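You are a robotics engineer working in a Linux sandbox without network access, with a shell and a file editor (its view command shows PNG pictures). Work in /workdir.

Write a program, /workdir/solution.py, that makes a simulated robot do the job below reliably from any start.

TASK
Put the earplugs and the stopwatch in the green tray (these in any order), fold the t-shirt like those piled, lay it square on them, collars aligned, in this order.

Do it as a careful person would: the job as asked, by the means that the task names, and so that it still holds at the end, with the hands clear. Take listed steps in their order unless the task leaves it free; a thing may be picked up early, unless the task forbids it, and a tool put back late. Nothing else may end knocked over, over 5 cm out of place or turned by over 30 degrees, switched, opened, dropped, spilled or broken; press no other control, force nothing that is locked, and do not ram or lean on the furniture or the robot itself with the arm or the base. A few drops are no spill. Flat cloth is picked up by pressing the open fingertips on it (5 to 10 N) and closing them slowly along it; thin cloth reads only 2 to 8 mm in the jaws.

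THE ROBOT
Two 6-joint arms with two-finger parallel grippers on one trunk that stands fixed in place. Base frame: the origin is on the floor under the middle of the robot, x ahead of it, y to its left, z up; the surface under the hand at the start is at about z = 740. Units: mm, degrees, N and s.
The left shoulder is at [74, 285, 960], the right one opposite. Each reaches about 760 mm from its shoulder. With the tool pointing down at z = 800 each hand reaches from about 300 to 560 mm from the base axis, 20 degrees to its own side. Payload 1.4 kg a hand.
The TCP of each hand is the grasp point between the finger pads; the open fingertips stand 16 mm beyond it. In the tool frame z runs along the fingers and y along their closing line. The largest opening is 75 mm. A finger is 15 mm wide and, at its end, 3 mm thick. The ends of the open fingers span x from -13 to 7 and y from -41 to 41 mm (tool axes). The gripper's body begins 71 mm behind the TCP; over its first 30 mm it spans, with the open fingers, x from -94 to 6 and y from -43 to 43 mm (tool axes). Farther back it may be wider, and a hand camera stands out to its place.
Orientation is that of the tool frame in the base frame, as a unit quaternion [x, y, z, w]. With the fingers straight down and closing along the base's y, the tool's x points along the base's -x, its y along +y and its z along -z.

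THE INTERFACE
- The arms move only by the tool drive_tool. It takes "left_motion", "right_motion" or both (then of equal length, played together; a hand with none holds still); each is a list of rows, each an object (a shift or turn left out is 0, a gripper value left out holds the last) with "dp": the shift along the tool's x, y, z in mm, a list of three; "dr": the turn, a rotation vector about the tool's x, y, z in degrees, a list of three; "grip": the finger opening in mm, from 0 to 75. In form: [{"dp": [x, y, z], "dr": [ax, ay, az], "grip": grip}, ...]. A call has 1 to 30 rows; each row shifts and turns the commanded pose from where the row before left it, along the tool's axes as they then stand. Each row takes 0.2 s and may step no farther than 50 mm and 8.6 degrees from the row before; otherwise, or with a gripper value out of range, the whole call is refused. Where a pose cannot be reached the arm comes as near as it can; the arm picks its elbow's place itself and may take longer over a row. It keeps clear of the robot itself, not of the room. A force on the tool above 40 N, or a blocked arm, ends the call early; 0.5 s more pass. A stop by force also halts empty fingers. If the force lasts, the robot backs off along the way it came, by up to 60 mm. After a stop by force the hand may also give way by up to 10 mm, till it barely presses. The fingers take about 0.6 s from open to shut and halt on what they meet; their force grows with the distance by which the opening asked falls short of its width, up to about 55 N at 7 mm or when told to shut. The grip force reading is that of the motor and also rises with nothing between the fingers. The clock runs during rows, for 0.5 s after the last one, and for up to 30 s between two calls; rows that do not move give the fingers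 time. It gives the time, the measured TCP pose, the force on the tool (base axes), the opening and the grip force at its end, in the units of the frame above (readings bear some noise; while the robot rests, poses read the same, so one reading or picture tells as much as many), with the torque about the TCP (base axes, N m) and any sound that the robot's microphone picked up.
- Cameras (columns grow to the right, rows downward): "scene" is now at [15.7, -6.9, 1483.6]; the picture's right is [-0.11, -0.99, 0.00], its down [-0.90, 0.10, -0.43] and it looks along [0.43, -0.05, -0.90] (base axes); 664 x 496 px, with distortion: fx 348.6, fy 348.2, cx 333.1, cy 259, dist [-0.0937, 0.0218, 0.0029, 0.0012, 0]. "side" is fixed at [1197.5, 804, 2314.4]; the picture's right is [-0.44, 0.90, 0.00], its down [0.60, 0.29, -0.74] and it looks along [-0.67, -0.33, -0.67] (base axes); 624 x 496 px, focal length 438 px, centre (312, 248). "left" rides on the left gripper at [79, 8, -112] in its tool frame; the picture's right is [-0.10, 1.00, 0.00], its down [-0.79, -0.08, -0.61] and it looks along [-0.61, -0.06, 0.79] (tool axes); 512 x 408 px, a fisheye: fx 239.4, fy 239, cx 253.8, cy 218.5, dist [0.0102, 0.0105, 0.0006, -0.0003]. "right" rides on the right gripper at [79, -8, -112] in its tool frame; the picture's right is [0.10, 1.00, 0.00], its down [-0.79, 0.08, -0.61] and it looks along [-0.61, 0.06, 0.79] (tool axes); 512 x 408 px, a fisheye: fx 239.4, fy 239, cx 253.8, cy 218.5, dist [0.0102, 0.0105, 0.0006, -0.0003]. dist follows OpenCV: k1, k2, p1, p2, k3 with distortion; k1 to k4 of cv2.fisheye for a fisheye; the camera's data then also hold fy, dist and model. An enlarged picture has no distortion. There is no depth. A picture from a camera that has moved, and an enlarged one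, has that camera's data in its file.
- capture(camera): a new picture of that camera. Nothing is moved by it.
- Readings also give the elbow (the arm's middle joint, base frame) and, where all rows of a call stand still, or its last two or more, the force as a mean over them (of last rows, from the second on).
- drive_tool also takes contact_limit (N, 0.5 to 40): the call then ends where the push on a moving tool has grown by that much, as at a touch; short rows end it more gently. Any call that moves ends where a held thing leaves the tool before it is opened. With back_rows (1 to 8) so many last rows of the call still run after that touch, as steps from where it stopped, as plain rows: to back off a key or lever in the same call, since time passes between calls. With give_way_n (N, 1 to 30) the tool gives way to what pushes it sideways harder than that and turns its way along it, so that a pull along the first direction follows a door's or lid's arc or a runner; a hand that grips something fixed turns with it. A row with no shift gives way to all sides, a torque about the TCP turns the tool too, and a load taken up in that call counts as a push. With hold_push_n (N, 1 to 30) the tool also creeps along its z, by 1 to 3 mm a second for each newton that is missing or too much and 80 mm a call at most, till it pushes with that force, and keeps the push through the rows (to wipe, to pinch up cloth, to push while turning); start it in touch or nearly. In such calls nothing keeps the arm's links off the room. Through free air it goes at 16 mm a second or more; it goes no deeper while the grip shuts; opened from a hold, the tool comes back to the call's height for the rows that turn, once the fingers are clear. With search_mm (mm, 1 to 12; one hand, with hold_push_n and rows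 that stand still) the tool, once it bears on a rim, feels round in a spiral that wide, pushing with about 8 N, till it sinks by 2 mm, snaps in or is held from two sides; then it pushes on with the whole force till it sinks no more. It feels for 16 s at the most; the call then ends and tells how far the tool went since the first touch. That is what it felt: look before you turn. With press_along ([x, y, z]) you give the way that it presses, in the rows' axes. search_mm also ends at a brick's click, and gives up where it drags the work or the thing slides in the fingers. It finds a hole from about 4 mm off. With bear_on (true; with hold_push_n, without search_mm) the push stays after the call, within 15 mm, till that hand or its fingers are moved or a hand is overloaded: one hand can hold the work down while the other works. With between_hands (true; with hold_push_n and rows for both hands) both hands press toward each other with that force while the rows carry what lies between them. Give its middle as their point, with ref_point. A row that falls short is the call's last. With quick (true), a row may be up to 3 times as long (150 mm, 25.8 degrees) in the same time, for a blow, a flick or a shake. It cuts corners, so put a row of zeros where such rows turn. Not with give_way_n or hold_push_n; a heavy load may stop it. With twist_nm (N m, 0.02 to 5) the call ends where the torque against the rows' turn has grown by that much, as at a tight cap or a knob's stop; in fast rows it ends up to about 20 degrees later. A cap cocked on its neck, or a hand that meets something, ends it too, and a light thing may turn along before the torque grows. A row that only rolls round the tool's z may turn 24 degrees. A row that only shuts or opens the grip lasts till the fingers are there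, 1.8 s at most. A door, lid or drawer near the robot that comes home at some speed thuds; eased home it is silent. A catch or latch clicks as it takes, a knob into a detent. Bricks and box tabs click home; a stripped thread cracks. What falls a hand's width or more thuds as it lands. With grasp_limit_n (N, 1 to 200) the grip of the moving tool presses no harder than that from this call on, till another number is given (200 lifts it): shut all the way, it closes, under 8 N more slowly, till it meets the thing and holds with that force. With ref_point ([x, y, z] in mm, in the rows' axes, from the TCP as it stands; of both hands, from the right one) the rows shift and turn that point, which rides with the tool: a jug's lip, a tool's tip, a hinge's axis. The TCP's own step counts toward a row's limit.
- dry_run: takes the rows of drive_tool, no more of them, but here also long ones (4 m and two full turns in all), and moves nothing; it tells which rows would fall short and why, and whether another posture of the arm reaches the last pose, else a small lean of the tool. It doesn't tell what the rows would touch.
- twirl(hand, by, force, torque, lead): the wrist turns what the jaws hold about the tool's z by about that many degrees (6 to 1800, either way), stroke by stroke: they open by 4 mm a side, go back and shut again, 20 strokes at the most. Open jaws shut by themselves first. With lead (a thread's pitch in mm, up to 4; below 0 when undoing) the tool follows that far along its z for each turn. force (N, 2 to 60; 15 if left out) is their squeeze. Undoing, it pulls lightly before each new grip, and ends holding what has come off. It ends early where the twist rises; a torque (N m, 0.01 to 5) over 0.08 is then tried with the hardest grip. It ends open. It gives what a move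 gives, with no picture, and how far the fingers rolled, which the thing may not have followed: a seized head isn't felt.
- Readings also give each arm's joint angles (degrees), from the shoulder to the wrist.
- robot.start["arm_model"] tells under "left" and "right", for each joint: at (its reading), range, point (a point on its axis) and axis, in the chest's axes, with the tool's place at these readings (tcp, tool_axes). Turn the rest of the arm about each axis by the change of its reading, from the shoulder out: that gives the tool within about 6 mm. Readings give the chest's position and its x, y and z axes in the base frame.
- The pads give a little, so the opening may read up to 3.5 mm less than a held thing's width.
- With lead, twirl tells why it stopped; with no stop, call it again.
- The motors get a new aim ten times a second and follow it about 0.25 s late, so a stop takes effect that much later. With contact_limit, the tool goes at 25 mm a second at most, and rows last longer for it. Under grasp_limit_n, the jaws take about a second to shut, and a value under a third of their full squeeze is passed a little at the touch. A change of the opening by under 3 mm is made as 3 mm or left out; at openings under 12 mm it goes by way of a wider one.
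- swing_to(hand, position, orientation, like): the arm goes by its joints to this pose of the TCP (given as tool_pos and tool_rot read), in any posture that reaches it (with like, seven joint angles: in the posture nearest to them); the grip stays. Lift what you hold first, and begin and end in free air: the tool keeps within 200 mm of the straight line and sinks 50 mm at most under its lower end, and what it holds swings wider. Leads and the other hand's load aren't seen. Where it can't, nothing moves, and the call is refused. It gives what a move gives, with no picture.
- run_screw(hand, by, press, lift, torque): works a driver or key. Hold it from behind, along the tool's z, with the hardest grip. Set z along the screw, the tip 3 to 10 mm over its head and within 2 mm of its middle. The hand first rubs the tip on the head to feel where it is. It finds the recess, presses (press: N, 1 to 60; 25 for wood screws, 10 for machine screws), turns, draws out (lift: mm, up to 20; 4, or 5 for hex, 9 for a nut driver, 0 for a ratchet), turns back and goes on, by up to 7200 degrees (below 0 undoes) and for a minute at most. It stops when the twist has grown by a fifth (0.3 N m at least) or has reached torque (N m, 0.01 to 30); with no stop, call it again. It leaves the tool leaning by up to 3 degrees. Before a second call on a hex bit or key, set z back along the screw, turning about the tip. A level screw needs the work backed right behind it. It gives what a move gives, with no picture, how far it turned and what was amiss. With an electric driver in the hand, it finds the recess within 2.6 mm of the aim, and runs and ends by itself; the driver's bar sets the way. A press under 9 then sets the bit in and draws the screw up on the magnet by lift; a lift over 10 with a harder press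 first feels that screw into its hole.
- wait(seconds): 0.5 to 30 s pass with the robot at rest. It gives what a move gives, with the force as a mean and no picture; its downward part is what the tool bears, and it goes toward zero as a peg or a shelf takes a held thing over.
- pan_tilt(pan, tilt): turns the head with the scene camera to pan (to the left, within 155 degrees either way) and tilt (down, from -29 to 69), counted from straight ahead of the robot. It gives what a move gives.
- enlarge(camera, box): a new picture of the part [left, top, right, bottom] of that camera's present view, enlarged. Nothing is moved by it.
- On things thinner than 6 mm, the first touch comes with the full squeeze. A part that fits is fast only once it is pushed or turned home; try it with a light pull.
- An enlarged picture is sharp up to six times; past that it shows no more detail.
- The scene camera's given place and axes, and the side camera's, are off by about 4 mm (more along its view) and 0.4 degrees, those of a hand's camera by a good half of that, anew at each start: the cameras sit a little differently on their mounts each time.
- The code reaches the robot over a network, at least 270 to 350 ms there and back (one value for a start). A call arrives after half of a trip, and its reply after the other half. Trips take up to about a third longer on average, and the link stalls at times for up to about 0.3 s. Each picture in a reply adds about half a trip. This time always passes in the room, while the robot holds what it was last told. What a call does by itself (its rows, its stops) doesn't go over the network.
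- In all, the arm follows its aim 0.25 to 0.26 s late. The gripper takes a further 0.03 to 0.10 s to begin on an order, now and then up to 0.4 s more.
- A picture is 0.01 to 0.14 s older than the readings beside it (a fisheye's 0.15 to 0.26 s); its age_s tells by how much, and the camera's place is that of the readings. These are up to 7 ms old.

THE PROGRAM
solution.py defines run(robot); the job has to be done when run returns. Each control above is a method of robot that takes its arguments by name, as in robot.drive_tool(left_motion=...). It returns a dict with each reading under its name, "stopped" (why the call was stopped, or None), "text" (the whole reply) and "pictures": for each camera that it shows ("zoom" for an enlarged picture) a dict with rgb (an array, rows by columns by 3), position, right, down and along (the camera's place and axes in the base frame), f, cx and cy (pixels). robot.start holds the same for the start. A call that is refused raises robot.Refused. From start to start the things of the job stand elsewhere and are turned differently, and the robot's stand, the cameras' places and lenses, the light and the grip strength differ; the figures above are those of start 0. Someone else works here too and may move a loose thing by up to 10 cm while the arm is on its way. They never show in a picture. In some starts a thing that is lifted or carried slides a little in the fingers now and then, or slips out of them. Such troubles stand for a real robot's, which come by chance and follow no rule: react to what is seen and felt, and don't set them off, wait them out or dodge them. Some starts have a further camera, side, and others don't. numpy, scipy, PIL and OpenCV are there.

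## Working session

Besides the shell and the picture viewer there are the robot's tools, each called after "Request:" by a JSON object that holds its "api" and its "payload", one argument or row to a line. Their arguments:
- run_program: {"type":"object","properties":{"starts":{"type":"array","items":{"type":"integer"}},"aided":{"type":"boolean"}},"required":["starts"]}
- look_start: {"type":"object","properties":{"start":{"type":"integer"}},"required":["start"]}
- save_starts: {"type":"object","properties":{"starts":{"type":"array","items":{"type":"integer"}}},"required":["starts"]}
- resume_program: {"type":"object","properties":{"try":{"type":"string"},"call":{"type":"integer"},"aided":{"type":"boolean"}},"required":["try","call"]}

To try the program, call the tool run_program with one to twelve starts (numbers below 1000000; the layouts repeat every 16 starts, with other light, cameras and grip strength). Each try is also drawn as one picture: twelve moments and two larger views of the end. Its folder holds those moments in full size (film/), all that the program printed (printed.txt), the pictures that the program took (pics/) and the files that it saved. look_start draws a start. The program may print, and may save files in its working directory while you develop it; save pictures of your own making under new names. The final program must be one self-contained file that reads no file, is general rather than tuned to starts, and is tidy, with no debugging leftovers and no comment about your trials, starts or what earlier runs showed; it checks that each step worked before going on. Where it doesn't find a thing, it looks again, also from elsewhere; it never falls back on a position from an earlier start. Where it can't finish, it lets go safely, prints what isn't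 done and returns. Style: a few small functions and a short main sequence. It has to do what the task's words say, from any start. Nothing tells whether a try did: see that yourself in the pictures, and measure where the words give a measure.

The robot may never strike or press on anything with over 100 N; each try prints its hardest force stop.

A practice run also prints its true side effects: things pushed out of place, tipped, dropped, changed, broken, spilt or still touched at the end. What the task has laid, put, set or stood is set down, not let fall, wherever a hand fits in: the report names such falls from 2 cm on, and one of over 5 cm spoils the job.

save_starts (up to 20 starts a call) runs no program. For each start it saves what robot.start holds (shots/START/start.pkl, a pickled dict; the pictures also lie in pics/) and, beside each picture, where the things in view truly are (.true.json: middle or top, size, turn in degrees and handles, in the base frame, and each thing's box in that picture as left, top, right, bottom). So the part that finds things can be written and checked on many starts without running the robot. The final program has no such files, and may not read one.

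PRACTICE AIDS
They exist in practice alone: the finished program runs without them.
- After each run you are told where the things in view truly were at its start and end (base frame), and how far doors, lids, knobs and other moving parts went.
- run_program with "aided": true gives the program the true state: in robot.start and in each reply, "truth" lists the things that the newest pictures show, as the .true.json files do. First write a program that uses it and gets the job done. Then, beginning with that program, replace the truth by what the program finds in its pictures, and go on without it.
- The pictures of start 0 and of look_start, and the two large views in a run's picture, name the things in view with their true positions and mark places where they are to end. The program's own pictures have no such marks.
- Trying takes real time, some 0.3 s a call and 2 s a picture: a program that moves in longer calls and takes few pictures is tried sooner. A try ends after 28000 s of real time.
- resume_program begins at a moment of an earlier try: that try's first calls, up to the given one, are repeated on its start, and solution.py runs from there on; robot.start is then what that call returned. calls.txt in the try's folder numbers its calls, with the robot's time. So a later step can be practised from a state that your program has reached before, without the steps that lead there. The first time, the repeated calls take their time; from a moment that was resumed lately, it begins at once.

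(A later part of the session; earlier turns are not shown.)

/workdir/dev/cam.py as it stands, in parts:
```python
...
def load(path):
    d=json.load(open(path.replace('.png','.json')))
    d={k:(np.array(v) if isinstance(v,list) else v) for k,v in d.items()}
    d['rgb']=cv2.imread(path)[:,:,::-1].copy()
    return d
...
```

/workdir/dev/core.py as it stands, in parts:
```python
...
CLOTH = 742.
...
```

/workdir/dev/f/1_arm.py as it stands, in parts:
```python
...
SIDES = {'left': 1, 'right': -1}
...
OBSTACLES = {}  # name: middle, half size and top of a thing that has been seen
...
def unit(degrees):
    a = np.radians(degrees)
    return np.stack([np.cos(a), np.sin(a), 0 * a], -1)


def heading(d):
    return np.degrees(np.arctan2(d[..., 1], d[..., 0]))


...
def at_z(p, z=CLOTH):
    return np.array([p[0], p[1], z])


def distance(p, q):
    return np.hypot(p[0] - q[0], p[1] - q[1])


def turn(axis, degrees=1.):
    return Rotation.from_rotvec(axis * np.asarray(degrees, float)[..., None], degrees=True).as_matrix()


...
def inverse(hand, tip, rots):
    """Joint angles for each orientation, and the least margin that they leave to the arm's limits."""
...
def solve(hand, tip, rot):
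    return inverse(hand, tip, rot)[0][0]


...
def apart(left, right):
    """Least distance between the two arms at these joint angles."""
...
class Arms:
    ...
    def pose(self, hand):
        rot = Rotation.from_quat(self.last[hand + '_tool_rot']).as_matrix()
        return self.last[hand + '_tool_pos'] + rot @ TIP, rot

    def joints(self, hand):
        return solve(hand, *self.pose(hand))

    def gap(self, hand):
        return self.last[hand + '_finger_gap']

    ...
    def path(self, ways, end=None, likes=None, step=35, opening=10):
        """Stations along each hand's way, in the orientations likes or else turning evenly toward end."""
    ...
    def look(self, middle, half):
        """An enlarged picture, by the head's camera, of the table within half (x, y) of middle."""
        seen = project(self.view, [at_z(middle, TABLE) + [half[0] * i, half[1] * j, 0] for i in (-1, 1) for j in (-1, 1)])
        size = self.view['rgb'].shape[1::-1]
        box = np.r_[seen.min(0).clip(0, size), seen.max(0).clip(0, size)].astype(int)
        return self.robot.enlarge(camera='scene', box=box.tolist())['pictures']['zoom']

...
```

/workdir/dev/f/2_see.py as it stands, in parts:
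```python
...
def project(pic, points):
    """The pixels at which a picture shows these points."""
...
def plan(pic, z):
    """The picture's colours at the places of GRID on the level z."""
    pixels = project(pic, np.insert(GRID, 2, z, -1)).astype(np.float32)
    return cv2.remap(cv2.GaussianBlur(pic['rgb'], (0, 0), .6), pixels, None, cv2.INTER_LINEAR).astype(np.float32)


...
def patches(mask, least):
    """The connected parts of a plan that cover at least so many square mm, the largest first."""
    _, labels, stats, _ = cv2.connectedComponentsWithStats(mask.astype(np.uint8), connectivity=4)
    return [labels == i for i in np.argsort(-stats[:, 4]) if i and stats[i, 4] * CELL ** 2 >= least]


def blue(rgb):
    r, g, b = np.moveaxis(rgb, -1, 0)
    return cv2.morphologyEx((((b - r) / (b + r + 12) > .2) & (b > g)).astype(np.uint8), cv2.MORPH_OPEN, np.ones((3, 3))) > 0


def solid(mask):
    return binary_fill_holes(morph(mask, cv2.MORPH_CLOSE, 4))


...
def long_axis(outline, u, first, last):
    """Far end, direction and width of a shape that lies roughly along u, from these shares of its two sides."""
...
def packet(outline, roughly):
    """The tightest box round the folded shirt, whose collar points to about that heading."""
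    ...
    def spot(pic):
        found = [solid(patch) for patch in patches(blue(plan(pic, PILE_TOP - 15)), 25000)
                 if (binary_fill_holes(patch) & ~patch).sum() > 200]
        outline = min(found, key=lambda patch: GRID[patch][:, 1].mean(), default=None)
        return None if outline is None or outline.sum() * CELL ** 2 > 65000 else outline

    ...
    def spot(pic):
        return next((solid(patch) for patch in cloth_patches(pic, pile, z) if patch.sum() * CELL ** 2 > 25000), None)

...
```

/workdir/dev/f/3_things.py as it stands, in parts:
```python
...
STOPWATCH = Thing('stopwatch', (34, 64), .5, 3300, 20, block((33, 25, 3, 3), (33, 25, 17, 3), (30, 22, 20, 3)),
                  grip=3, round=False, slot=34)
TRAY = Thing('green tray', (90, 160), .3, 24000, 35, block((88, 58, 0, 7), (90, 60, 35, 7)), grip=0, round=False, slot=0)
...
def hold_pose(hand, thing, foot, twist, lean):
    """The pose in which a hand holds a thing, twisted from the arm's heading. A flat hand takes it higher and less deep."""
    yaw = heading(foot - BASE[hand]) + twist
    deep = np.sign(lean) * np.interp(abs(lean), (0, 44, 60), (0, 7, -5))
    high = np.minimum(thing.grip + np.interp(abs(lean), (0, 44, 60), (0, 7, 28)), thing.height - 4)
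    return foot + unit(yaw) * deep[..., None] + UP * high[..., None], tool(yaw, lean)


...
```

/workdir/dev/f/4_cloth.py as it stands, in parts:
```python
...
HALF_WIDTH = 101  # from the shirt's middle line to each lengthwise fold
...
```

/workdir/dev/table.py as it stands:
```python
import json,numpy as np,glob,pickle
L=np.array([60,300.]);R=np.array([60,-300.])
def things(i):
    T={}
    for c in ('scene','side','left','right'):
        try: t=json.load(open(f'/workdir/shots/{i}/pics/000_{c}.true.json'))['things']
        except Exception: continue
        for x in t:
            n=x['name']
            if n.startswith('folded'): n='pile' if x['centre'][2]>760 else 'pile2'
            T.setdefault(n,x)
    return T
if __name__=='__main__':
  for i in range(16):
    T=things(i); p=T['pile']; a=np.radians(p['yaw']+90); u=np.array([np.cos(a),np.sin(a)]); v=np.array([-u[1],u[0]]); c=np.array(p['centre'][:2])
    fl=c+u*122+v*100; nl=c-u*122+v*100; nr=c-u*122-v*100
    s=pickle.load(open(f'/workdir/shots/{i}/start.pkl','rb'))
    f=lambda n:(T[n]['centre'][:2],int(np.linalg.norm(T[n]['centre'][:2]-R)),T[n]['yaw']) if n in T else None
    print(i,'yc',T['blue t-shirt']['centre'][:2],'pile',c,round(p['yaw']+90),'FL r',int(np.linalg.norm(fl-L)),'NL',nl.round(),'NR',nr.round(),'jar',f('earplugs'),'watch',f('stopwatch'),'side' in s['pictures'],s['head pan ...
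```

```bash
    errors = {h: hand_error(arms, h, outline, CLOTH + 11) * .7 if stack else hand_error(arms, h, outline) for h in hands}
    touch = {h: spots[h] - errors[h][:3] + UP * (1 + 9 * abs(rots[h][2, 0]) + stack / 3) for h in hands}
    for h in hands:
        beside = solve(other(h), touch[other(h)], rots[other(h)]) if len(hands) == 2 else None
        rots[h] = nearest(h, touch[h], turn(-.7 * errors[h][3:]) @ rots[h], opening=opening, sink=28, margin=3, beside=beside)

    def at(h, z, gap=opening):
        tilt = turn(left_of(outs[h]), np.degrees(np.arcsin(stack / max(gap, 22))))
        return solve(h, touch[h] + UP * z - outs[h] * sweep * (opening - gap) / 2, tilt @ rots[h])

    def pressed(force, gap=opening, roll=0):
        return {h: landed[h] + at(h, 0, gap) + bearing(h, at(h, 0, gap), force) + [0, 0, 0, 0, 0, roll] for h in hands}

    for tries_left in (2, 1, 0):
        arms.go({**{h: at(h, 28 + stack) for h in hands}, 'step': 30, 'grip': opening})
        arms.go({**{h: arms.steered(h, at(h, 16 + stack)) for h in hands}, 'rows': 2})
        landed = {h: arms.steered(h, at(h, -3)) - at(h, 0) for h in hands}
        if not arms.go(*[{**pressed(force), 'rows': 2} for force in (0, 3, 8)], {'rows': 1}) and tries_left:
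            continue
        gaps = [*np.linspace(opening, 13, int(opening / 7) + 1)[1:], 0, 0, 0]
        if not arms.go(*[{**pressed(8, max(gap - 4, 6), .3 * (-1) ** i), 'grip': gap} for i, gap in enumerate(gaps)]):
            arms.go({**pressed(3, 6), 'grip': 0, 'rows': 4})
        weak = [h for h in hands if arms.gap(h) < least]
        if not weak or not tries_left:
            break
        arms.go(*[{**{h: arms.steered(h, at(h, 4, gap)) for h in hands}, 'grip': gap, 'rows': 2} for gap in (16, opening / 2, opening)])
        for h in weak:
            touch[h] = touch[h] - outs[h] * 6
    if not holds(arms, hands):
        raise Unfinished('cannot pinch the cloth')
    return {h: errors[h][:3] for h in hands}


def holds(arms, hands):
    return all(arms.gap(hand) > .6 for hand in hands)


def release(arms, aways, opening=35, rise=10):
    """Opens the fingers on the laid cloth, draws each hand off along its way and lifts it."""
    tips = {h: arms.pose(h)[0] for h in aways}
    off = arms.path({h: [tips[h] + UP * rise + away, tips[h] + 1.3 * away + UP * 90] for h, away in aways.items()}, opening=opening)
    arms.go({**{h: arms.aim[h] + [0, 0, 0, 0, 0, .5] for h in aways}, 'grip': 16, 'rows': 2}, {**off[0], 'grip': opening, 'step': 18}, off[1])


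def arc(start, end, height, count=8):
    t = np.radians(np.linspace(0, 180, count + 1)[1:])[:, None]
    return start + (end - start) * (1 - np.cos(t)) / 2 + UP * height * np.sin(t)


def abreast(way, across, errors):
    """The ways of two hands that go on either side of a middle way."""
    return {h: np.array(way) + side * np.array(across) - errors[h] for h, side in SIDES.items()}


def lay_back(arms, ways):
    """After a lost grip: goes back down the ways and lets go."""
    arms.follow({h: way[::-1] for h, way in ways.items()}, step=25)
    release(arms, {h: side * Y * 12 for h, side in SIDES.items()})
    arms.park(SIDES)


# ---------------------------------------------------------------- folding

def draw_near(arms, outline, flat):
    """Draws the shirt by its hem toward the robot, so that the hands reach the collar."""
    v = left_of(flat.u)
    outs = {h: side * v for h, side in SIDES.items()}
    held = {h: rim(outline, flat.u, outs[h], flat.hem @ flat.u + 52) - outs[h] * 22 for h in SIDES}
    errors = pinch(arms, outline, held, outs, 40, dict.fromkeys(SIDES, heading(flat.u)))
    middle, across = (held['left'] + held['right']) / 2, (held['left'] - held['right']) / 2 + 20 * v
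    arms.follow(abreast([middle + UP * 12, middle + UP * 14 - flat.u * (flat.hem[0] - PLATE_FRONT - 21)], across, errors), step=20)
    release(arms, {h: outs[h] * 10 for h in SIDES})
    arms.park(SIDES)


def fold_sleeve(arms, hand, outline, flat):
    """Turns one side of the shirt over onto its back, by the cuff."""
    side = SIDES[hand]
    w = side * left_of(flat.u)
    out, cuff = unit(heading(w) + 28 * side), extreme(GRID[outline], .26 * flat.u + w)
    held = cuff + side * left_of(out) * 24 - out * 24
    error = pinch(arms, with_hem(outline, flat), {hand: held}, {hand: out}, 40)[hand]
    flap = (held - flat.hem) @ w - HALF_WIDTH
    way = arc(held + out * 20, held - w * (2 * flap - 5) + flat.u * 11 + UP * 18, .52 * flap - 9)
    arms.follow({hand: way - error}, end={hand: turn(UP, -45 * side) @ arms.pose(hand)[1]})
    release(arms, {hand: 0 * w}, rise=25)
    arms.park([hand])


def fold_corner(arms, hand, outline, flat, corner, line):
    """Turns in a corner of the hem that hasn't come along with the sleeve."""
    u = flat.u
    w = SIDES[hand] * left_of(u)
    held = rim(outline, u, w, max(corner @ u + 14, np.array([PLATE_FRONT + 64, corner[1], 0]) @ u)) - w * 22
    error = pinch(arms, with_hem(outline, flat), {hand: held}, {hand: w}, 40)[hand]
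    end = at_z(u * max(flat.hem @ u + 30, np.array([PLATE_FRONT + 62, flat.hem[1], 0]) @ u) + w * (line - 63), CLOTH + 18)
    arms.follow({hand: arc(held + w * 20, end, 45, 6) - error})
    release(arms, {hand: 0 * w}, rise=25)
    arms.park([hand])


def fold_side(arms, hand, outline, flat, pile):
    """Folds one side in, till its edge is straight. Gives the new outline."""
    u = flat.u
    w = SIDES[hand] * left_of(u)
    for _ in range(4):
        points = GRID[outline]
        line = np.median([rim(outline, u, w, flat.hem @ u + along) @ w for along in range(280, 460, 20)])
        corner = extreme(points[points @ u[:2] < flat.hem @ u + 170], w)
        if line - flat.hem @ w > HALF_WIDTH + 55:
            fold_sleeve(arms, hand, outline, flat)
        elif corner @ w - line > 22:
            fold_corner(arms, hand, outline, flat, corner, line)
        else:
            break
        outline = find_shirt(arms, pile)
    return outline


def fold_collar(arms, outline, pile):
    """Lifts the strip by its shoulders and turns it over, so that the collar lands on the hem."""
    top, u, _ = long_axis(outline, X, .1, .88)
    v, yaw, down = left_of(u), heading(u), 33
    outs = {h: unit(yaw + side * 55) for h, side in SIDES.items()}
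    held = {h: rim(outline, u, side * v, top @ u - down) - side * v * 24 for h, side in SIDES.items()}
    errors = pinch(arms, outline, held, outs, 46, {h: yaw - side * 35 for h, side in SIDES.items()}, sweep=.8)
    middle, across = (held['left'] + held['right']) / 2, v * ((held['left'] - held['right']) @ v / 2 + 4)
    flap, high = SHIRT_LENGTH / 2 - down + 7, 88

    def inward(twist, lean, toward):
        return {h: leaning(yaw - side * twist, lean, yaw - side * toward) for h, side in SIDES.items()}

    def lying():
        seen = np.any(cloth_patches(arms.look(*SHIRT_PLACE), pile, CLOTH + 2), 0)
        return seen, -end_line(seen, middle, -u)

    def over(places):
        hinge = at_z(u * (max(hem, PLATE_FRONT + 51) + down - 15 + flap) + v * (middle @ v + shift))
        return abreast([hinge + u * x + UP * z for x, z in places], across, {h: .6 * errors[h] for h in SIDES})

    up = abreast([middle + u * x + UP * z for x, z in ((5, 20), (25, 70), (45, 125))], across, errors)
    arms.follow(up, end=inward(65, 55, 60), step=30)
    if not holds(arms, SIDES):
        return lay_back(arms, up)
    seen, hem = lying()
    shift = np.clip(np.mean([rim(seen, u, side * v, hem + 40) @ v for side in (1, -1)]) - middle @ v, -28, 28)
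    slope = np.arcsin(high / flap)
    arms.follow(over([(130, 85), (80, 75), (30, 72), (-20, 75)]), end=inward(105, 62, 90), step=30)
    arms.follow(over([(-70, 85), (-115, high + 2), (-155, high + 8), (-flap * np.cos(slope), high + 8)]), end=inward(112, 46, 100), step=30)
    slid = np.clip(hem - lying()[1], 0, 50)
    hem -= slid
    slopes = slope * np.array([1.1 if slid > 8 else .9, .66, .33, 0])
    arms.follow(over([(-flap * np.cos(t), max(24, 8 + flap * np.sin(t))) for t in slopes]), end=inward(112, 46, 100), step=25)
    release(arms, {h: side * v * 12 - u * 18 for h, side in SIDES.items()}, 36, 5)
    arms.park(SIDES)


def fold_shirt(arms, pile):
    """Folds the face-down shirt: both sides onto its back, then in half."""
    outline = find_shirt(arms, pile)
    flat = flat_frame(outline)
    if flat.hem[0] > PLATE_FRONT + 41:
        draw_near(arms, outline, flat)
        outline = find_shirt(arms, pile)
        flat = flat_frame(outline)
    for hand in SIDES:
        outline = fold_side(arms, hand, outline, flat, pile)
    if long_axis(outline, X, .1, .88)[2] > pile.width + 70:
        raise Unfinished('the sides do not stay folded')
    for _ in range(3):
        fold_collar(arms, outline, pile)
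        outline = find_shirt(arms, pile)
        if np.ptp(GRID[outline] @ flat.u[:2]) < .75 * SHIRT_LENGTH:
            return
    raise Unfinished('the shirt does not stay folded in half')


# ---------------------------------------------------------------- laying it on the pile

def folded(arms, pile):
    """The folded shirt's outline and box. Its print lies toward the fold, away from the collar."""
    def spot(pic):
        patch = next(iter(cloth_patches(pic, pile, CLOTH + 11)), None)
        printed = None if patch is None else morph(solid(patch), cv2.MORPH_ERODE, 8) & ~patch
        if printed is not None and printed.sum() > 50:
            return solid(patch), packet(solid(patch), heading(GRID[solid(patch)].mean(0) - GRID[printed].mean(0)))

    return search(arms, 'front of the folded t-shirt', spot, SHIRT_PLACE)


def swing_round(arms, outline, shirt):
    """Tows the folded shirt by its fold through a half circle, so that its collar points away from the robot."""
    u, lead, radius, last = -shirt.u, 150, 45, 205
    v = left_of(u)
    held = rim(outline, v, u, shirt.middle @ v) - u * 36
    error = pinch(arms, outline, {'left': held}, {'left': u}, 50, {'left': heading(u) - 100}, sweep=.7, stack=4)['left']
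    axle = held - u * lead
    lane = np.clip(OBSTACLES[TRAY.name][0][1] - 375, axle[1], max(axle[1], 70))
    entry = at_z([PLATE_FRONT + 124 + lead, lane])
    poses = [(axle + (entry - axle) * share, heading(u)) for share in (0, .5, 1)]
    poses += [(entry + v * radius + unit(t - 90) * radius, t) for t in np.linspace(heading(u), last, 10)[1:]]
    poses += [(poses[-1][0] + unit(float(last)) * 30 + Y * 10, last)]
    way = [p + unit(float(t)) * lead + UP * 8 - error for p, t in poses]
    likes = [leaning(min(t - 95, heading(tip - BASE['left']) + 106), np.clip((distance(tip, BASE['left']) - 420) / 5, 0, 35),
                     heading(tip - BASE['left'])) for tip, (_, t) in zip(way, poses)]
    arms.follow({'left': way}, likes={'left': likes}, step=25)
    release(arms, {'left': -X * 5}, 40, 20)
    arms.park(['left'])


def carry(arms, outline, shirt, pile):
    """Takes both halves at the sides near the collar, lets the shirt hang, and lays it on the pile fold first."""
    u, v, to, last = shirt.u, left_of(shirt.u), pile.u, left_of(pile.u)
    outs = {h: side * v for h, side in SIDES.items()}
    rims = {h: rim(outline, u, outs[h], shirt.middle @ u + shirt.length / 2 - 64) for h in SIDES}
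    bite = np.clip(((rims['left'] - rims['right']) @ v - 114) / 2, 44, 62)
    held = {h: rims[h] - outs[h] * bite for h in SIDES}
    errors = pinch(arms, outline, held, outs, bite + 12, dict.fromkeys(SIDES, heading(u)), sweep=1, stack=5, least=5.6)
    middle, half = (held['left'] + held['right']) / 2, (held['left'] - held['right']) @ v / 2 + 6
    hang = (middle - shirt.middle) @ u + shirt.length / 2
    end = pile.middle + to * (hang - shirt.length / 2 + 8) + last * ((middle - shirt.middle) @ v) / 2

    def within_reach(way, across, trust):
        ways = abreast(way, across, {h: trust * errors[h] for h in SIDES})
        back = np.maximum(np.linalg.norm(ways['left'] - BASE['left'], axis=1) - REACH, 0)[:, None] * [-1 / 3, 1, 0]
        return {'left': ways['left'] + back + UP * 12, 'right': ways['right'] + back}

    def outward(pitch, left, right):
        return {h: turn(UP, heading(to)) @ turn(X, roll) @ tool(0, pitch) for h, roll in (('left', -left), ('right', right))}

    lift = [middle - u * hang * x + UP * (hang * z + 20) for x, z in ((0, 0), (.12, .3), (.3, .58), (.5, .85), (.6, 1.2))]
    arms.follow(abreast(lift, v * half, errors), step=40)
    if not holds(arms, SIDES):
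        return lay_back(arms, abreast(lift, v * half, errors))
    above = end - to * (hang - 5) + UP * (hang + 25)
    above += to * max(0, PLATE_FRONT + 28 + half * abs(last[0]) - above[0])
    shares = np.array([.15, .3, .45, .6, .8, .97, 1])
    over = [lift[-1] + (above - lift[-1]) * [share ** 3, share, share] + UP * 30 * (share < 1) for share in shares]
    across = half * unit(heading(v) + (heading(to) - heading(u)) * np.minimum(1, 1.5 * shares))
    arms.go(*arms.path(within_reach(over, across, .7), end=outward(10, 35, 12), step=30), {'rows': 3})
    lay = [end - to * hang * x + UP * (hang * z + 20) for x, z in ((.88, .88), (.74, .76), (.55, .6), (.36, .41), (.17, .2), (0, 0))]
    arms.follow(within_reach(lay, half * last, .5), end=outward(25, 45, 25), step=30)
    release(arms, {'left': last * 30}, 34, 4 + 14 * abs(arms.pose('left')[1][2, 1]))
    release(arms, {'right': -last * 30}, 40, 4)
    arms.park(SIDES)


def lay_on_pile(arms, pile):
    """Turns the folded shirt the way the piled ones lie, lays it on them and checks how it has landed."""
    for _ in range(4):
        outline, shirt = folded(arms, pile)
        if abs(heading(shirt.u)) > 125:
            swing_round(arms, outline, shirt)
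            continue
        pile = find_pile(arms)
        carry(arms, outline, shirt, pile)
        if not any(patch.sum() * CELL ** 2 > 20000 for patch in cloth_patches(arms.look(*SHIRT_PLACE), pile, CLOTH + 2)):
            break
    else:
        raise Unfinished('the shirt is still on the table')
    seen = patches(blue(plan(arms.look(pile.middle, (200, 200)), PILE_TOP + 14)), 20000)
    top = seen and packet(solid(seen[0]), heading(pile.u))
    if not top or distance(top.middle, pile.middle) > 25 or top.length > pile.length + 40 or top.width > pile.width + 50:
        raise Unfinished('the shirt does not lie square on the pile')


STEPS = (('put the earplugs and the stopwatch in the tray', stow_things),
         ('fold the t-shirt', fold_shirt),
         ('lay it square on the pile', lay_on_pile))


def run(robot):
    arms, to_do = Arms(robot), list(STEPS)
    try:
        arms.clear_view()
        pile = find_pile(arms)
        while to_do:
            to_do[0][1](arms, pile)
            to_do.pop(0)
    except (Unfinished, robot.Refused) as trouble:
        print(f'Stopped: {trouble}. Not done: {"; ".join(name for name, _ in to_do)}.')
        arms.let_go()
E
cat ../fake7.py
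```

```text
"""fake run with a synthetic outline that follows the steps"""
import sys,importlib.util,numpy as np,cv2
sys.path.insert(0,'/workdir/dev')
from fake import Fake
from table import things
sp=importlib.util.spec_from_file_location('sol','/workdir/solution.py');m=importlib.util.module_from_spec(sp);sp.loader.exec_module(m)
def draw(P):
    im=np.zeros(m.GRID.shape[:2],np.uint8)
    cv2.fillPoly(im,[((np.array(P)-m.GRID[0,0])/1.5)[:,::-1].round().astype(np.int32)],1); return im>0
half=[(0,182),(300,178),(297,228),(386,275),(465,150),(500,55)]; cut=[(0,103),(487,103),(500,55)]
mir=lambda h:[(a,-b) for a,b in h[::-1]]
S={}
def outline(): return np.array([S['o']+m.unit(S['t'])[:2]*a+m.unit(S['t']+90)[:2]*b for a,b in S['pts']])
def after(name,fn):
    if not hasattr(m,name): return
    old=getattr(m,name)
    def new(*a,**k):
        r=old(*a,**k); fn(*a,**k); return r
    setattr(m,name,new)
def sleeve(*a,**k): S['n']+=1; S['pts']=cut+[(484,0)]+mir(half if S['n']==1 else cut)
def slid(robot,a,spots,shift,by=0,*r,**k):
    c=(spots['left']+spots['right'])[:2]/2; by/=1.08; S['o']=c+shift[:2]+m.turn(m.UP,by)[:2,:2]@(S['o']-c); S['t']+=by
def setp(p): 
    def f(*a,**k): S['pts']=p
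    return f
after('fold_sleeve',sleeve); after('slide',slid)
def near(*a,**k): S['o']=S['o']-[S['o'][0]-185,0]
after('draw_near',near)
after('fold_collar',setp([(100,105),(340,105),(340,-105),(100,-105)])); after('fold_hem',setp([(140,105),(385,105),(385,-105),(140,-105)]))
def carried(robot,a,mask,like,side,goal,to,P):
    S.update(o=goal[:2],t=m.heading(to),pts=[(120,105),(120,-105),(-120,-105),(-120,105)])
after('carry',carried)
def swung(*a): S.update(o=np.array([335,S['o'][1]+10]),t=-12,pts=[(120,105),(120,-105),(-120,-105),(-120,105)])
after('swing_round',swung)
oldel=m.end_line
m.end_line=lambda mask,mid,e: oldel(mask,mid,e)-(115 if sys._getframe(1).f_code.co_name=='fold_hem' and e[0]>0 else 70 if sys._getframe(1).f_code.co_name in('fold_collar','way') else 0)
for i in map(int,sys.argv[1:]):
    print('==',i); f=Fake(i); m.OBSTACLES.clear(); m.LOG.clear()
    c=np.array(things(i)['blue t-shirt']['own_corners']); S.update(o=(c[0]+c[1])[:2]/2,t=2.,n=0,pts=half+[(484,0)]+mir(half))
    m.edge_ahead=lambda *a:0; m.heights=lambda *a:0
    m.look=lambda *a,**k:draw(outline()); m.hand_error=lambda *a:(np.zeros(6),0,1)
    m.run(f); print('T',round(f.r['time_s']))
```

```bash
cd /workdir/dev; cat fake.py; python - <<'E'
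import re
p='f/4_cloth.py'; s=open(p).read()
s=s.replace("flap = (held - flat.hem) @ w - HALF_WIDTH","flap = (held - cuff) @ w + flat.span - HALF_WIDTH")
s=s.replace("""    seen = patches(blue(plan(arms.look(pile.middle, (200, 200)), PILE_TOP + 14)), 20000)
    top = seen and packet(solid(seen[0]), heading(pile.u))
    if not top or distance(top.middle, pile.middle) > 25 or top.length > pile.length + 40 or top.width > pile.width + 50:
""","""    pic = arms.look(pile.middle, (200, 200))
    seen = patches(solid(blue(plan(pic, PILE_TOP + 14))) & solid(blue(plan(pic, CLOTH + 12))), 20000)
    top = seen and packet(seen[0], heading(pile.u))
    if not top or distance(top.middle, pile.middle) > 25 or top.length > pile.length + 25 or top.width > pile.width + 40:
""")
open(p,'w').write(s)
E
```

```text
"""Kinematic stand-in for the robot, to catch crashes before a real try."""
import sys,pickle,json,numpy as np,importlib.util
from scipy.spatial.transform import Rotation as Rot
class Fake:
    class Refused(Exception): pass
    def __init__(s,i):
        s.start=pickle.load(open(f'/workdir/shots/{i}/start.pkl','rb'))
        s.start['truth']=sum([json.load(open(f'/workdir/shots/{i}/pics/000_{c}.true.json'))['things'] for c in s.start['pictures']],[])
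        s.r=dict(s.start); s.r['text']=''
    def drive_tool(s,**k):
        s.r=dict(s.r)
        for h in ('left','right'):
            rows=k.get(h+'_motion')
            if not rows: continue
            assert len(rows)<=30
            p=np.array(s.r[h+'_tool_pos']);R=Rot.from_quat(s.r[h+'_tool_rot'])
            for r in rows:
                dp=r.get('dp',[0,0,0]);dr=r.get('dr',[0,0,0])
                assert np.linalg.norm(dp)<=50 and (np.linalg.norm(dr)<=8.6 or (abs(dr[0])+abs(dr[1])<1e-6 and abs(dr[2])<=24)),r
                p=p+R.apply(dp);R=R*Rot.from_rotvec(dr,degrees=True)
                if 'grip' in r: assert 0<=r['grip']<=75; s.r[h+'_finger_gap']=max(r['grip'],4)
            s.r[h+'_tool_pos']=p.tolist();s.r[h+'_tool_rot']=R.as_quat().tolist(); n=len(rows)
        s.r['time_s']+=.85+.2*n
        return s.r
    def swing_to(s,hand,position,orientation,like=None):
        s.r=dict(s.r); s.r[hand+'_tool_pos']=position; s.r[hand+'_tool_rot']=orientation; return s.r
    def pan_tilt(s,**k): return s.r
    def wait(s,**k): return s.r
    def dry_run(s,**k): return s.r
    def capture(s,camera): return dict(s.r,pictures=s.start['pictures'])
    def enlarge(s,camera,box): return dict(s.r,pictures={'zoom':s.start['pictures'][camera]})
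if __name__=='__main__':
    sp=importlib.util.spec_from_file_location('sol','/workdir/solution.py');m=importlib.util.module_from_spec(sp);sp.loader.exec_module(m)
    for i in sys.argv[1:]:
        print('==',i); f=Fake(int(i)); m.run(f); print('T',f.r['time_s'])
```

```bash
cd /workdir/dev; cat > f/9_debug.py <<'E'


# ======== practice only
import json, sys, traceback
LOG = []
def tell(m):
    z = m[:, 2]
    return 'y%.0f l%.0f t%.0f' % (np.degrees(np.arctan2(-m[0, 1], m[1, 1])), np.degrees(np.arccos(-z[2].clip(-1, 1))), heading(z))
def ints(v): return ','.join(str(int(round(x))) for x in np.ravel(v))
def wrap(owner, name, after=None, before=None):
    get, put = (owner.get, owner.__setitem__) if isinstance(owner, dict) else (lambda n: getattr(owner, n), lambda n, f: setattr(owner, n, f))
    old = get(name)
    def new(*a, **k):
        if before: before(*a, **k)
        r = old(*a, **k)
        if after: after(r, *a, **k)
        return r
    put(name, new)
def callers():
    return '<'.join([f.name for f in traceback.extract_stack()[::-1] if f.name not in ('new', 'callers', 'went', 'go', 'follow', '<genexpr>', '<lambda>')][:2])
def went(ok, a, *stations, **k):
    if not ok: print('STOP', callers(), str(a.last['stopped'])[:90], 'reach' * ('out of reach' in a.last['text']), end=' | ')
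    if a.last.get('sound') or a.last.get('sounds') or 'thud' in a.last['text']: print('SOUND', callers(), end=' ')
    for h in SIDES:
        if any(h in s for s in stations):
            LOG.append(dict(tag=callers(), h=h, t=a.last['time_s'], aim=a.aim[h].tolist(), q=a.joints(h).tolist(), F=a.last[h + '_force'], gap=a.gap(h), grip=a.last[h + '_grasp_force']))
    json.dump(LOG, open('log.json', 'w'))
wrap(Arms, 'go', went)
G = globals()
def located(r, pic, thing, near=None, unsure=.1):
    if unsure > 1: print('see', r and ints(r.foot - near) + ('' if thing.round else '/%.0f' % r.yaw), end=' ')
def took(r, a, hand, thing, spot, goal):
    print('|', hand[0], thing.name[:4], ints(spot.foot[:2]), '%.0f' % spot.yaw, r and ints(r[1]) + '>' + ints(r[2]), 'gap', a.gap(hand), end=' ')
    if r: print('off', ints(a.pose(hand)[0] - hold_pose(hand, thing, r[0], *r[1])[0]), end=' ')
def put(r, a, hand, thing, foot, hold):
    print('put', ints(foot), 'off', ints(a.pose(hand)[0] - hold_pose(hand, thing, foot, *hold)[0]), a.gap(hand), 'F', ints(a.last[hand + '_force'][2]))
wrap(G, 'locate', located); wrap(G, 'take', took); wrap(G, 'set_down', put)
wrap(G, 'bring', lambda r, a, hand, *x: r or print('LOST', a.gap(hand)))
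wrap(G, 'hand_error', lambda r, *x: r.any() or print('NOREG', end=' '))
wrap(G, 'pinch', lambda r, a, *x, **k: print(callers().split('<')[0][5:], *[a.gap(h) for h in r], end=' '))
wrap(G, 'release', before=lambda a, aways, *x, **k: [print('end', h[0], a.gap(h), end=' ') for h in aways if a.gap(h) < 2])
wrap(G, 'fold_collar', before=lambda a, outline, pile: print('strip', ints(long_axis(outline, X, .1, .88)[2]), end=' '))
wrap(G, 'packet', lambda r, *x: print('\npacket', ints([*r.middle[:2], heading(r.u), r.length, r.width]), end=' '))
wrap(G, 'find_pile', lambda r, *x: print('pile', ints([*r.middle[:2], heading(r.u), r.width]), end=' '))
_run = run
def run(robot):
    try:
        _run(robot)
    except Exception:
        print('Error', traceback.format_exc()[-500:])
E
cat > fake8.py <<'E'
"""fake run with rendered pictures"""
import sys, importlib.util, numpy as np, cv2, glob, time, os
sys.path.insert(0, '/workdir/dev')
from fake import Fake, Rot
from table import things
from cam import load
sp = importlib.util.spec_from_file_location('sol', '/workdir/solution.py'); m = importlib.util.module_from_spec(sp); sp.loader.exec_module(m)
SCENE = load('/workdir/runs/019_start0/pics/005_scene.png')
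half = [(0, 182), (300, 178), (297, 228), (386, 275), (465, 150), (500, 55)]; cut = [(0, 103), (487, 103), (500, 55)]
mir = lambda h: [(a, -b) for a, b in h[::-1]]
BLUE = (55, 110, 165)
def box(l, w): return [(l, w), (l, -w), (-l, -w), (-l, w)]
class World(Fake):
    def __init__(s, i):
        super().__init__(i); T = things(i); c = np.array(T['blue t-shirt']['own_corners'])
        s.shirt = dict(o=(c[0] + c[1]) / 2, t=2., pts=half + [(484, 0)] + mir(half), n=0, printed=None)
        s.pile = (np.array([*T['pile']['centre'][:2], 740.]), T['pile']['yaw'] + 90.)
        s.tray = np.array([*T['odds tray']['top'][:2], 740.])
        s.obj = {'jar': [np.array([*T['earplugs']['centre'][:2], 740.]), np.eye(3)], 'sw': [np.array([*T['stopwatch']['centre'][:2], 740.]), m.turn(m.UP, T['stopwatch']['yaw'] + 90.)]}
        s.held = {}; s.worst = 99
    def tool(s, h): return np.array(s.r[h + '_tool_pos']), Rot.from_quat(s.r[h + '_tool_rot']).as_matrix()
    def drive_tool(s, **k):
        for h in m.SIDES:
            if k.get(h + '_motion'): n = len(k[h + '_motion'])
        for i in range(n):
            t = s.r['time_s']; super().drive_tool(**{key: [v[i]] for key, v in k.items() if key.endswith('_motion')}); s.r['time_s'] = t + .2
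            for h in m.SIDES:
                p, R = s.tool(h)
                if h in s.held and s.r[h + '_finger_gap'] > 55:
                    o = s.obj[s.held.pop(h)[0]]; print('[drop %.0f tilt %.0f]' % (o[0][2] - 740, np.degrees(np.arccos(min(1, o[1][2, 2])))), end=' '); o[0][2] = 740; o[1] = m.turn(m.UP, m.heading(o[1][:, 0]))
                if h not in s.held and s.r[h + '_finger_gap'] < 40:
                    for name, (f, Q) in s.obj.items():
                        if m.distance(p, f) < 28 and p[2] < 800: s.held[h] = name, R.T @ (f - p), R.T @ Q
                if h in s.held:
                    name, f, Q = s.held[h]; s.obj[name] = [p + R @ f, R @ Q]; s.r[h + '_finger_gap'] = 48
                q, room = m.inverse(h, p + R @ m.TIP, R)
                if room[0] < -1 and (p + R @ m.TIP)[2] > 742: print('[LIMIT', h, q[0].round(), ']', end=' ')
            s.worst = min(s.worst, m.apart(**{h: m.solve(h, s.tool(h)[0] + s.tool(h)[1] @ m.TIP, s.tool(h)[1]) for h in m.SIDES})[0])
        s.r['time_s'] += .85
        return s.r
    def render(s, pic, size):
        im = np.full((size[1], size[0], 3), (215, 210, 190), np.uint8)
        def poly(P, col, hull=False):
            P = np.array(P, float); P = np.concatenate([np.linspace(a, b, 12) for a, b in zip(P, np.roll(P, -1, 0))])
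            uv = (m.project(pic, P).clip(-3000, 3000) * 16).astype(np.int32)
            cv2.fillPoly(im, [cv2.convexHull(uv) if hull else uv], col, shift=4)
        flat = lambda o, t, pts, z: [m.at_z(o + m.unit(float(t)) * a + m.unit(t + 90.) * b, z) for a, b in pts]
        poly(flat(*s.pile, box(115, 100), 768), BLUE); poly(flat(s.pile[0] - 45 * m.unit(s.pile[1]), s.pile[1], box(25, 40), 775), (240,) * 3)
        S = s.shirt; poly(flat(S['o'], S['t'], S['pts'], S['o'][2]), BLUE)
        if S['printed']: poly(flat(S['o'] + S['printed'] * m.unit(float(S['t'])), S['t'], box(25, 40), S['o'][2]), (240,) * 3)
        poly(m.TRAY.corners + s.tray, (60, 140, 60), True)
        f, Q = s.obj['sw']; poly(m.STOPWATCH.corners @ Q.T + f, (230, 190, 30), True)
        f, Q = s.obj['jar']; ring = lambda z: [f + Q @ (m.unit(float(t)) * 23.5 + m.UP * z) for t in range(0, 360, 15)]
        poly(ring(0) + ring(34), (190, 80, 30), True); poly(ring(34) + ring(44), (240,) * 3, True)
        return dict(pic, rgb=im)
    def capture(s, camera):
        if camera == 'scene': return dict(s.r, pictures={camera: s.render(SCENE, (664, 496))})
        p, R = s.tool(camera); k = m.SIDES[camera]; ax = Rot.from_matrix(np.array([[-.1 * k, 1, 0], [-.79, -.08 * k, -.61], [-.61, -.06 * k, .79]]).T).as_matrix()
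        pic = dict(s.start['pictures'][camera], position=p + R @ [79, 8 * k, -112], right=R @ ax[:, 0], down=R @ ax[:, 1], along=R @ ax[:, 2])
        return dict(s.r, pictures={camera: s.render(pic, (512, 408))})
    def enlarge(s, camera, box):
        assert box[2] > box[0] and box[3] > box[1], box
        k = 664 / max(box[2] - box[0], (box[3] - box[1]) * 4 / 3) / 1.1
        pic = {key: SCENE[key] for key in ('position', 'right', 'down', 'along')}
        pic.update(f=SCENE['f'] * k, cx=332 - k * ((box[0] + box[2]) / 2 - SCENE['cx']), cy=249 - k * ((box[1] + box[3]) / 2 - SCENE['cy']))
        return dict(s.r, pictures={'zoom': s.render(pic, (664, 498))})
def after(name, fn):
    old = getattr(m, name)
    def new(*a, **k):
        r = old(*a, **k); fn(*a, **k); return r
    setattr(m, name, new)
def sleeve(*a): S = W.shirt; S['n'] += 1; S['pts'] = cut + [(484, 0)] + mir(half if S['n'] == 1 else cut)
after('fold_sleeve', sleeve)
after('draw_near', lambda *a: W.shirt.update(o=np.array([185, W.shirt['o'][1], 742])))
after('fold_collar', lambda *a: W.shirt.update(o=np.array([415, W.shirt['o'][1] - 22, 752]), t=180, pts=box(116, 105), printed=-45))
after('swing_round', lambda *a: W.shirt.update(o=np.array([335, W.shirt['o'][1] + 40, 752]), t=-12))
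after('carry', lambda *a: W.shirt.update(o=m.at_z(W.pile[0], 797), t=W.pile[1]))
oldel = m.end_line
m.end_line = lambda o, mid, e: oldel(o, mid, e) - 110
if __name__ == '__main__':
    os.chdir('/tmp')
    for i in map(int, sys.argv[1:]):
        print('\n==', i); W = World(i); m.OBSTACLES.clear(); t = time.time()
        m.run(W); print('\nT', round(W.r['time_s']), 'cpu', round(time.time() - t), 'apart', round(W.worst), {k: (v[0] - W.tray).round() for k, v in W.obj.items()})
E
cat f/1_arm.py f/2_see.py f/3_things.py f/4_cloth.py f/9_debug.py > ../solution.py; (python fake8.py 0 5 13 > /tmp/o1 2>&1 &  python fake8.py 11 7 4 > /tmp/o2 2>&1; wait); cat /tmp/o1 /tmp/o2
```

```text
== 0
pile 307,-453,1,199 see 0,1,3/-78 see 0,0,-1/-77 | r stop 500,-392 -78 -64,8>0,8 gap 48 off 15,0,13 Error *k)
  File "/workdir/solution.py", line 655, in bring
    feet = [at_z(p, level(p)) for p in foot + (goal.foot - foot) * shares]
                    ~~~~~^^^
  File "/workdir/solution.py", line 651, in level
    under = [top for middle, half, top in OBSTACLES.values() if (abs(p - middle)[:2] < np.add(half, 70)).all()]
                                                                 ^^^^^^^^^^^^^^^^^^^^^^^^^^^^^^^^^^^^^^
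ValueError: operands could not be broadcast together with shapes (2,) (3,) 


T 10 cpu 2 apart 99 {'jar': array([  71., -852.,    0.]), 'sw': array([  -5., -712.,    0.])}

== 5
pile 364,-378,-5,199 see 10,-9,-22 see -2,2,10 | r earp 574,-358 -36 -44,24>0,24 gap 48 off 5,-5,-5 Error *k)
  File "/workdir/solution.py", line 655, in bring
    feet = [at_z(p, level(p)) for p in foot + (goal.foot - foot) * shares]
                    ~~~~~^^^
  File "/workdir/solution.py", line 651, in level
    under = [top for middle, half, top in OBSTACLES.values() if (abs(p - middle)[:2] < np.add(half, 70)).all()]
                                                                 ^^^^^^^^^^^^^^^^^^^^^^^^^^^^^^^^^^^^^^
ValueError: operands could not be broadcast together with shapes (2,) (3,) 


T 10 cpu 2 apart 99 {'jar': array([  22., -730.,    0.]), 'sw': array([  16., -836.,    0.])}

== 13
pile 331,-453,-1,199 see 0,2,3/86 see 0,0,-1/86 | r stop 550,-468 86 -76,34>0,34 gap 48 off 10,2,15 Error *k)
  File "/workdir/solution.py", line 655, in bring
    feet = [at_z(p, level(p)) for p in foot + (goal.foot - foot) * shares]
                    ~~~~~^^^
  File "/workdir/solution.py", line 651, in level
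    under = [top for middle, half, top in OBSTACLES.values() if (abs(p - middle)[:2] < np.add(half, 70)).all()]
                                                                 ^^^^^^^^^^^^^^^^^^^^^^^^^^^^^^^^^^^^^^
ValueError: operands could not be broadcast together with shapes (2,) (3,) 


T 10 cpu 2 apart 99 {'jar': array([ 267., -691.,    0.]), 'sw': array([  45., -788.,    0.])}

== 11
pile 351,-315,-6,199 see 6,-6,-7 see -1,2,4 | r earp 551,-329 -32 -68,46>0,46 gap 48 off 5,-3,-5 Error *k)
  File "/workdir/solution.py", line 655, in bring
    feet = [at_z(p, level(p)) for p in foot + (goal.foot - foot) * shares]
                    ~~~~~^^^
  File "/workdir/solution.py", line 651, in level
    under = [top for middle, half, top in OBSTACLES.values() if (abs(p - middle)[:2] < np.add(half, 70)).all()]
                                                                 ^^^^^^^^^^^^^^^^^^^^^^^^^^^^^^^^^^^^^^
ValueError: operands could not be broadcast together with shapes (2,) (3,) 


T 10 cpu 2 apart 99 {'jar': array([   0., -801.,    0.]), 'sw': array([   6., -932.,    0.])}

== 7
pile 307,-378,10,200 see 9,-8,-19 see 1,-1,1 | r earp 557,-396 -39 -40,20>0,20 gap 48 off -1,-4,-10 Error *k)
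  File "/workdir/solution.py", line 655, in bring
    feet = [at_z(p, level(p)) for p in foot + (goal.foot - foot) * shares]
                    ~~~~~^^^
  File "/workdir/solution.py", line 651, in level
    under = [top for middle, half, top in OBSTACLES.values() if (abs(p - middle)[:2] < np.add(half, 70)).all()]
                                                                 ^^^^^^^^^^^^^^^^^^^^^^^^^^^^^^^^^^^^^^
ValueError: operands could not be broadcast together with shapes (2,) (3,) 


T 10 cpu 2 apart 99 {'jar': array([  56., -769.,    0.]), 'sw': array([ 192., -692.,    0.])}

== 4
pile 310,-377,5,199 see 10,-9,-22 see -1,1,11 | r earp 570,-489 -44 -20,26>0,26 gap 48 off 12,-9,18 Error *k)
  File "/workdir/solution.py", line 655, in bring
    feet = [at_z(p, level(p)) for p in foot + (goal.foot - foot) * shares]
                    ~~~~~^^^
  File "/workdir/solution.py", line 651, in level
    under = [top for middle, half, top in OBSTACLES.values() if (abs(p - middle)[:2] < np.add(half, 70)).all()]
                                                                 ^^^^^^^^^^^^^^^^^^^^^^^^^^^^^^^^^^^^^^
ValueError: operands could not be broadcast together with shapes (2,) (3,) 


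T 10 cpu 2 apart 99 {'jar': array([  68., -862.,    0.]), 'sw': array([  44., -777.,    0.])}
```

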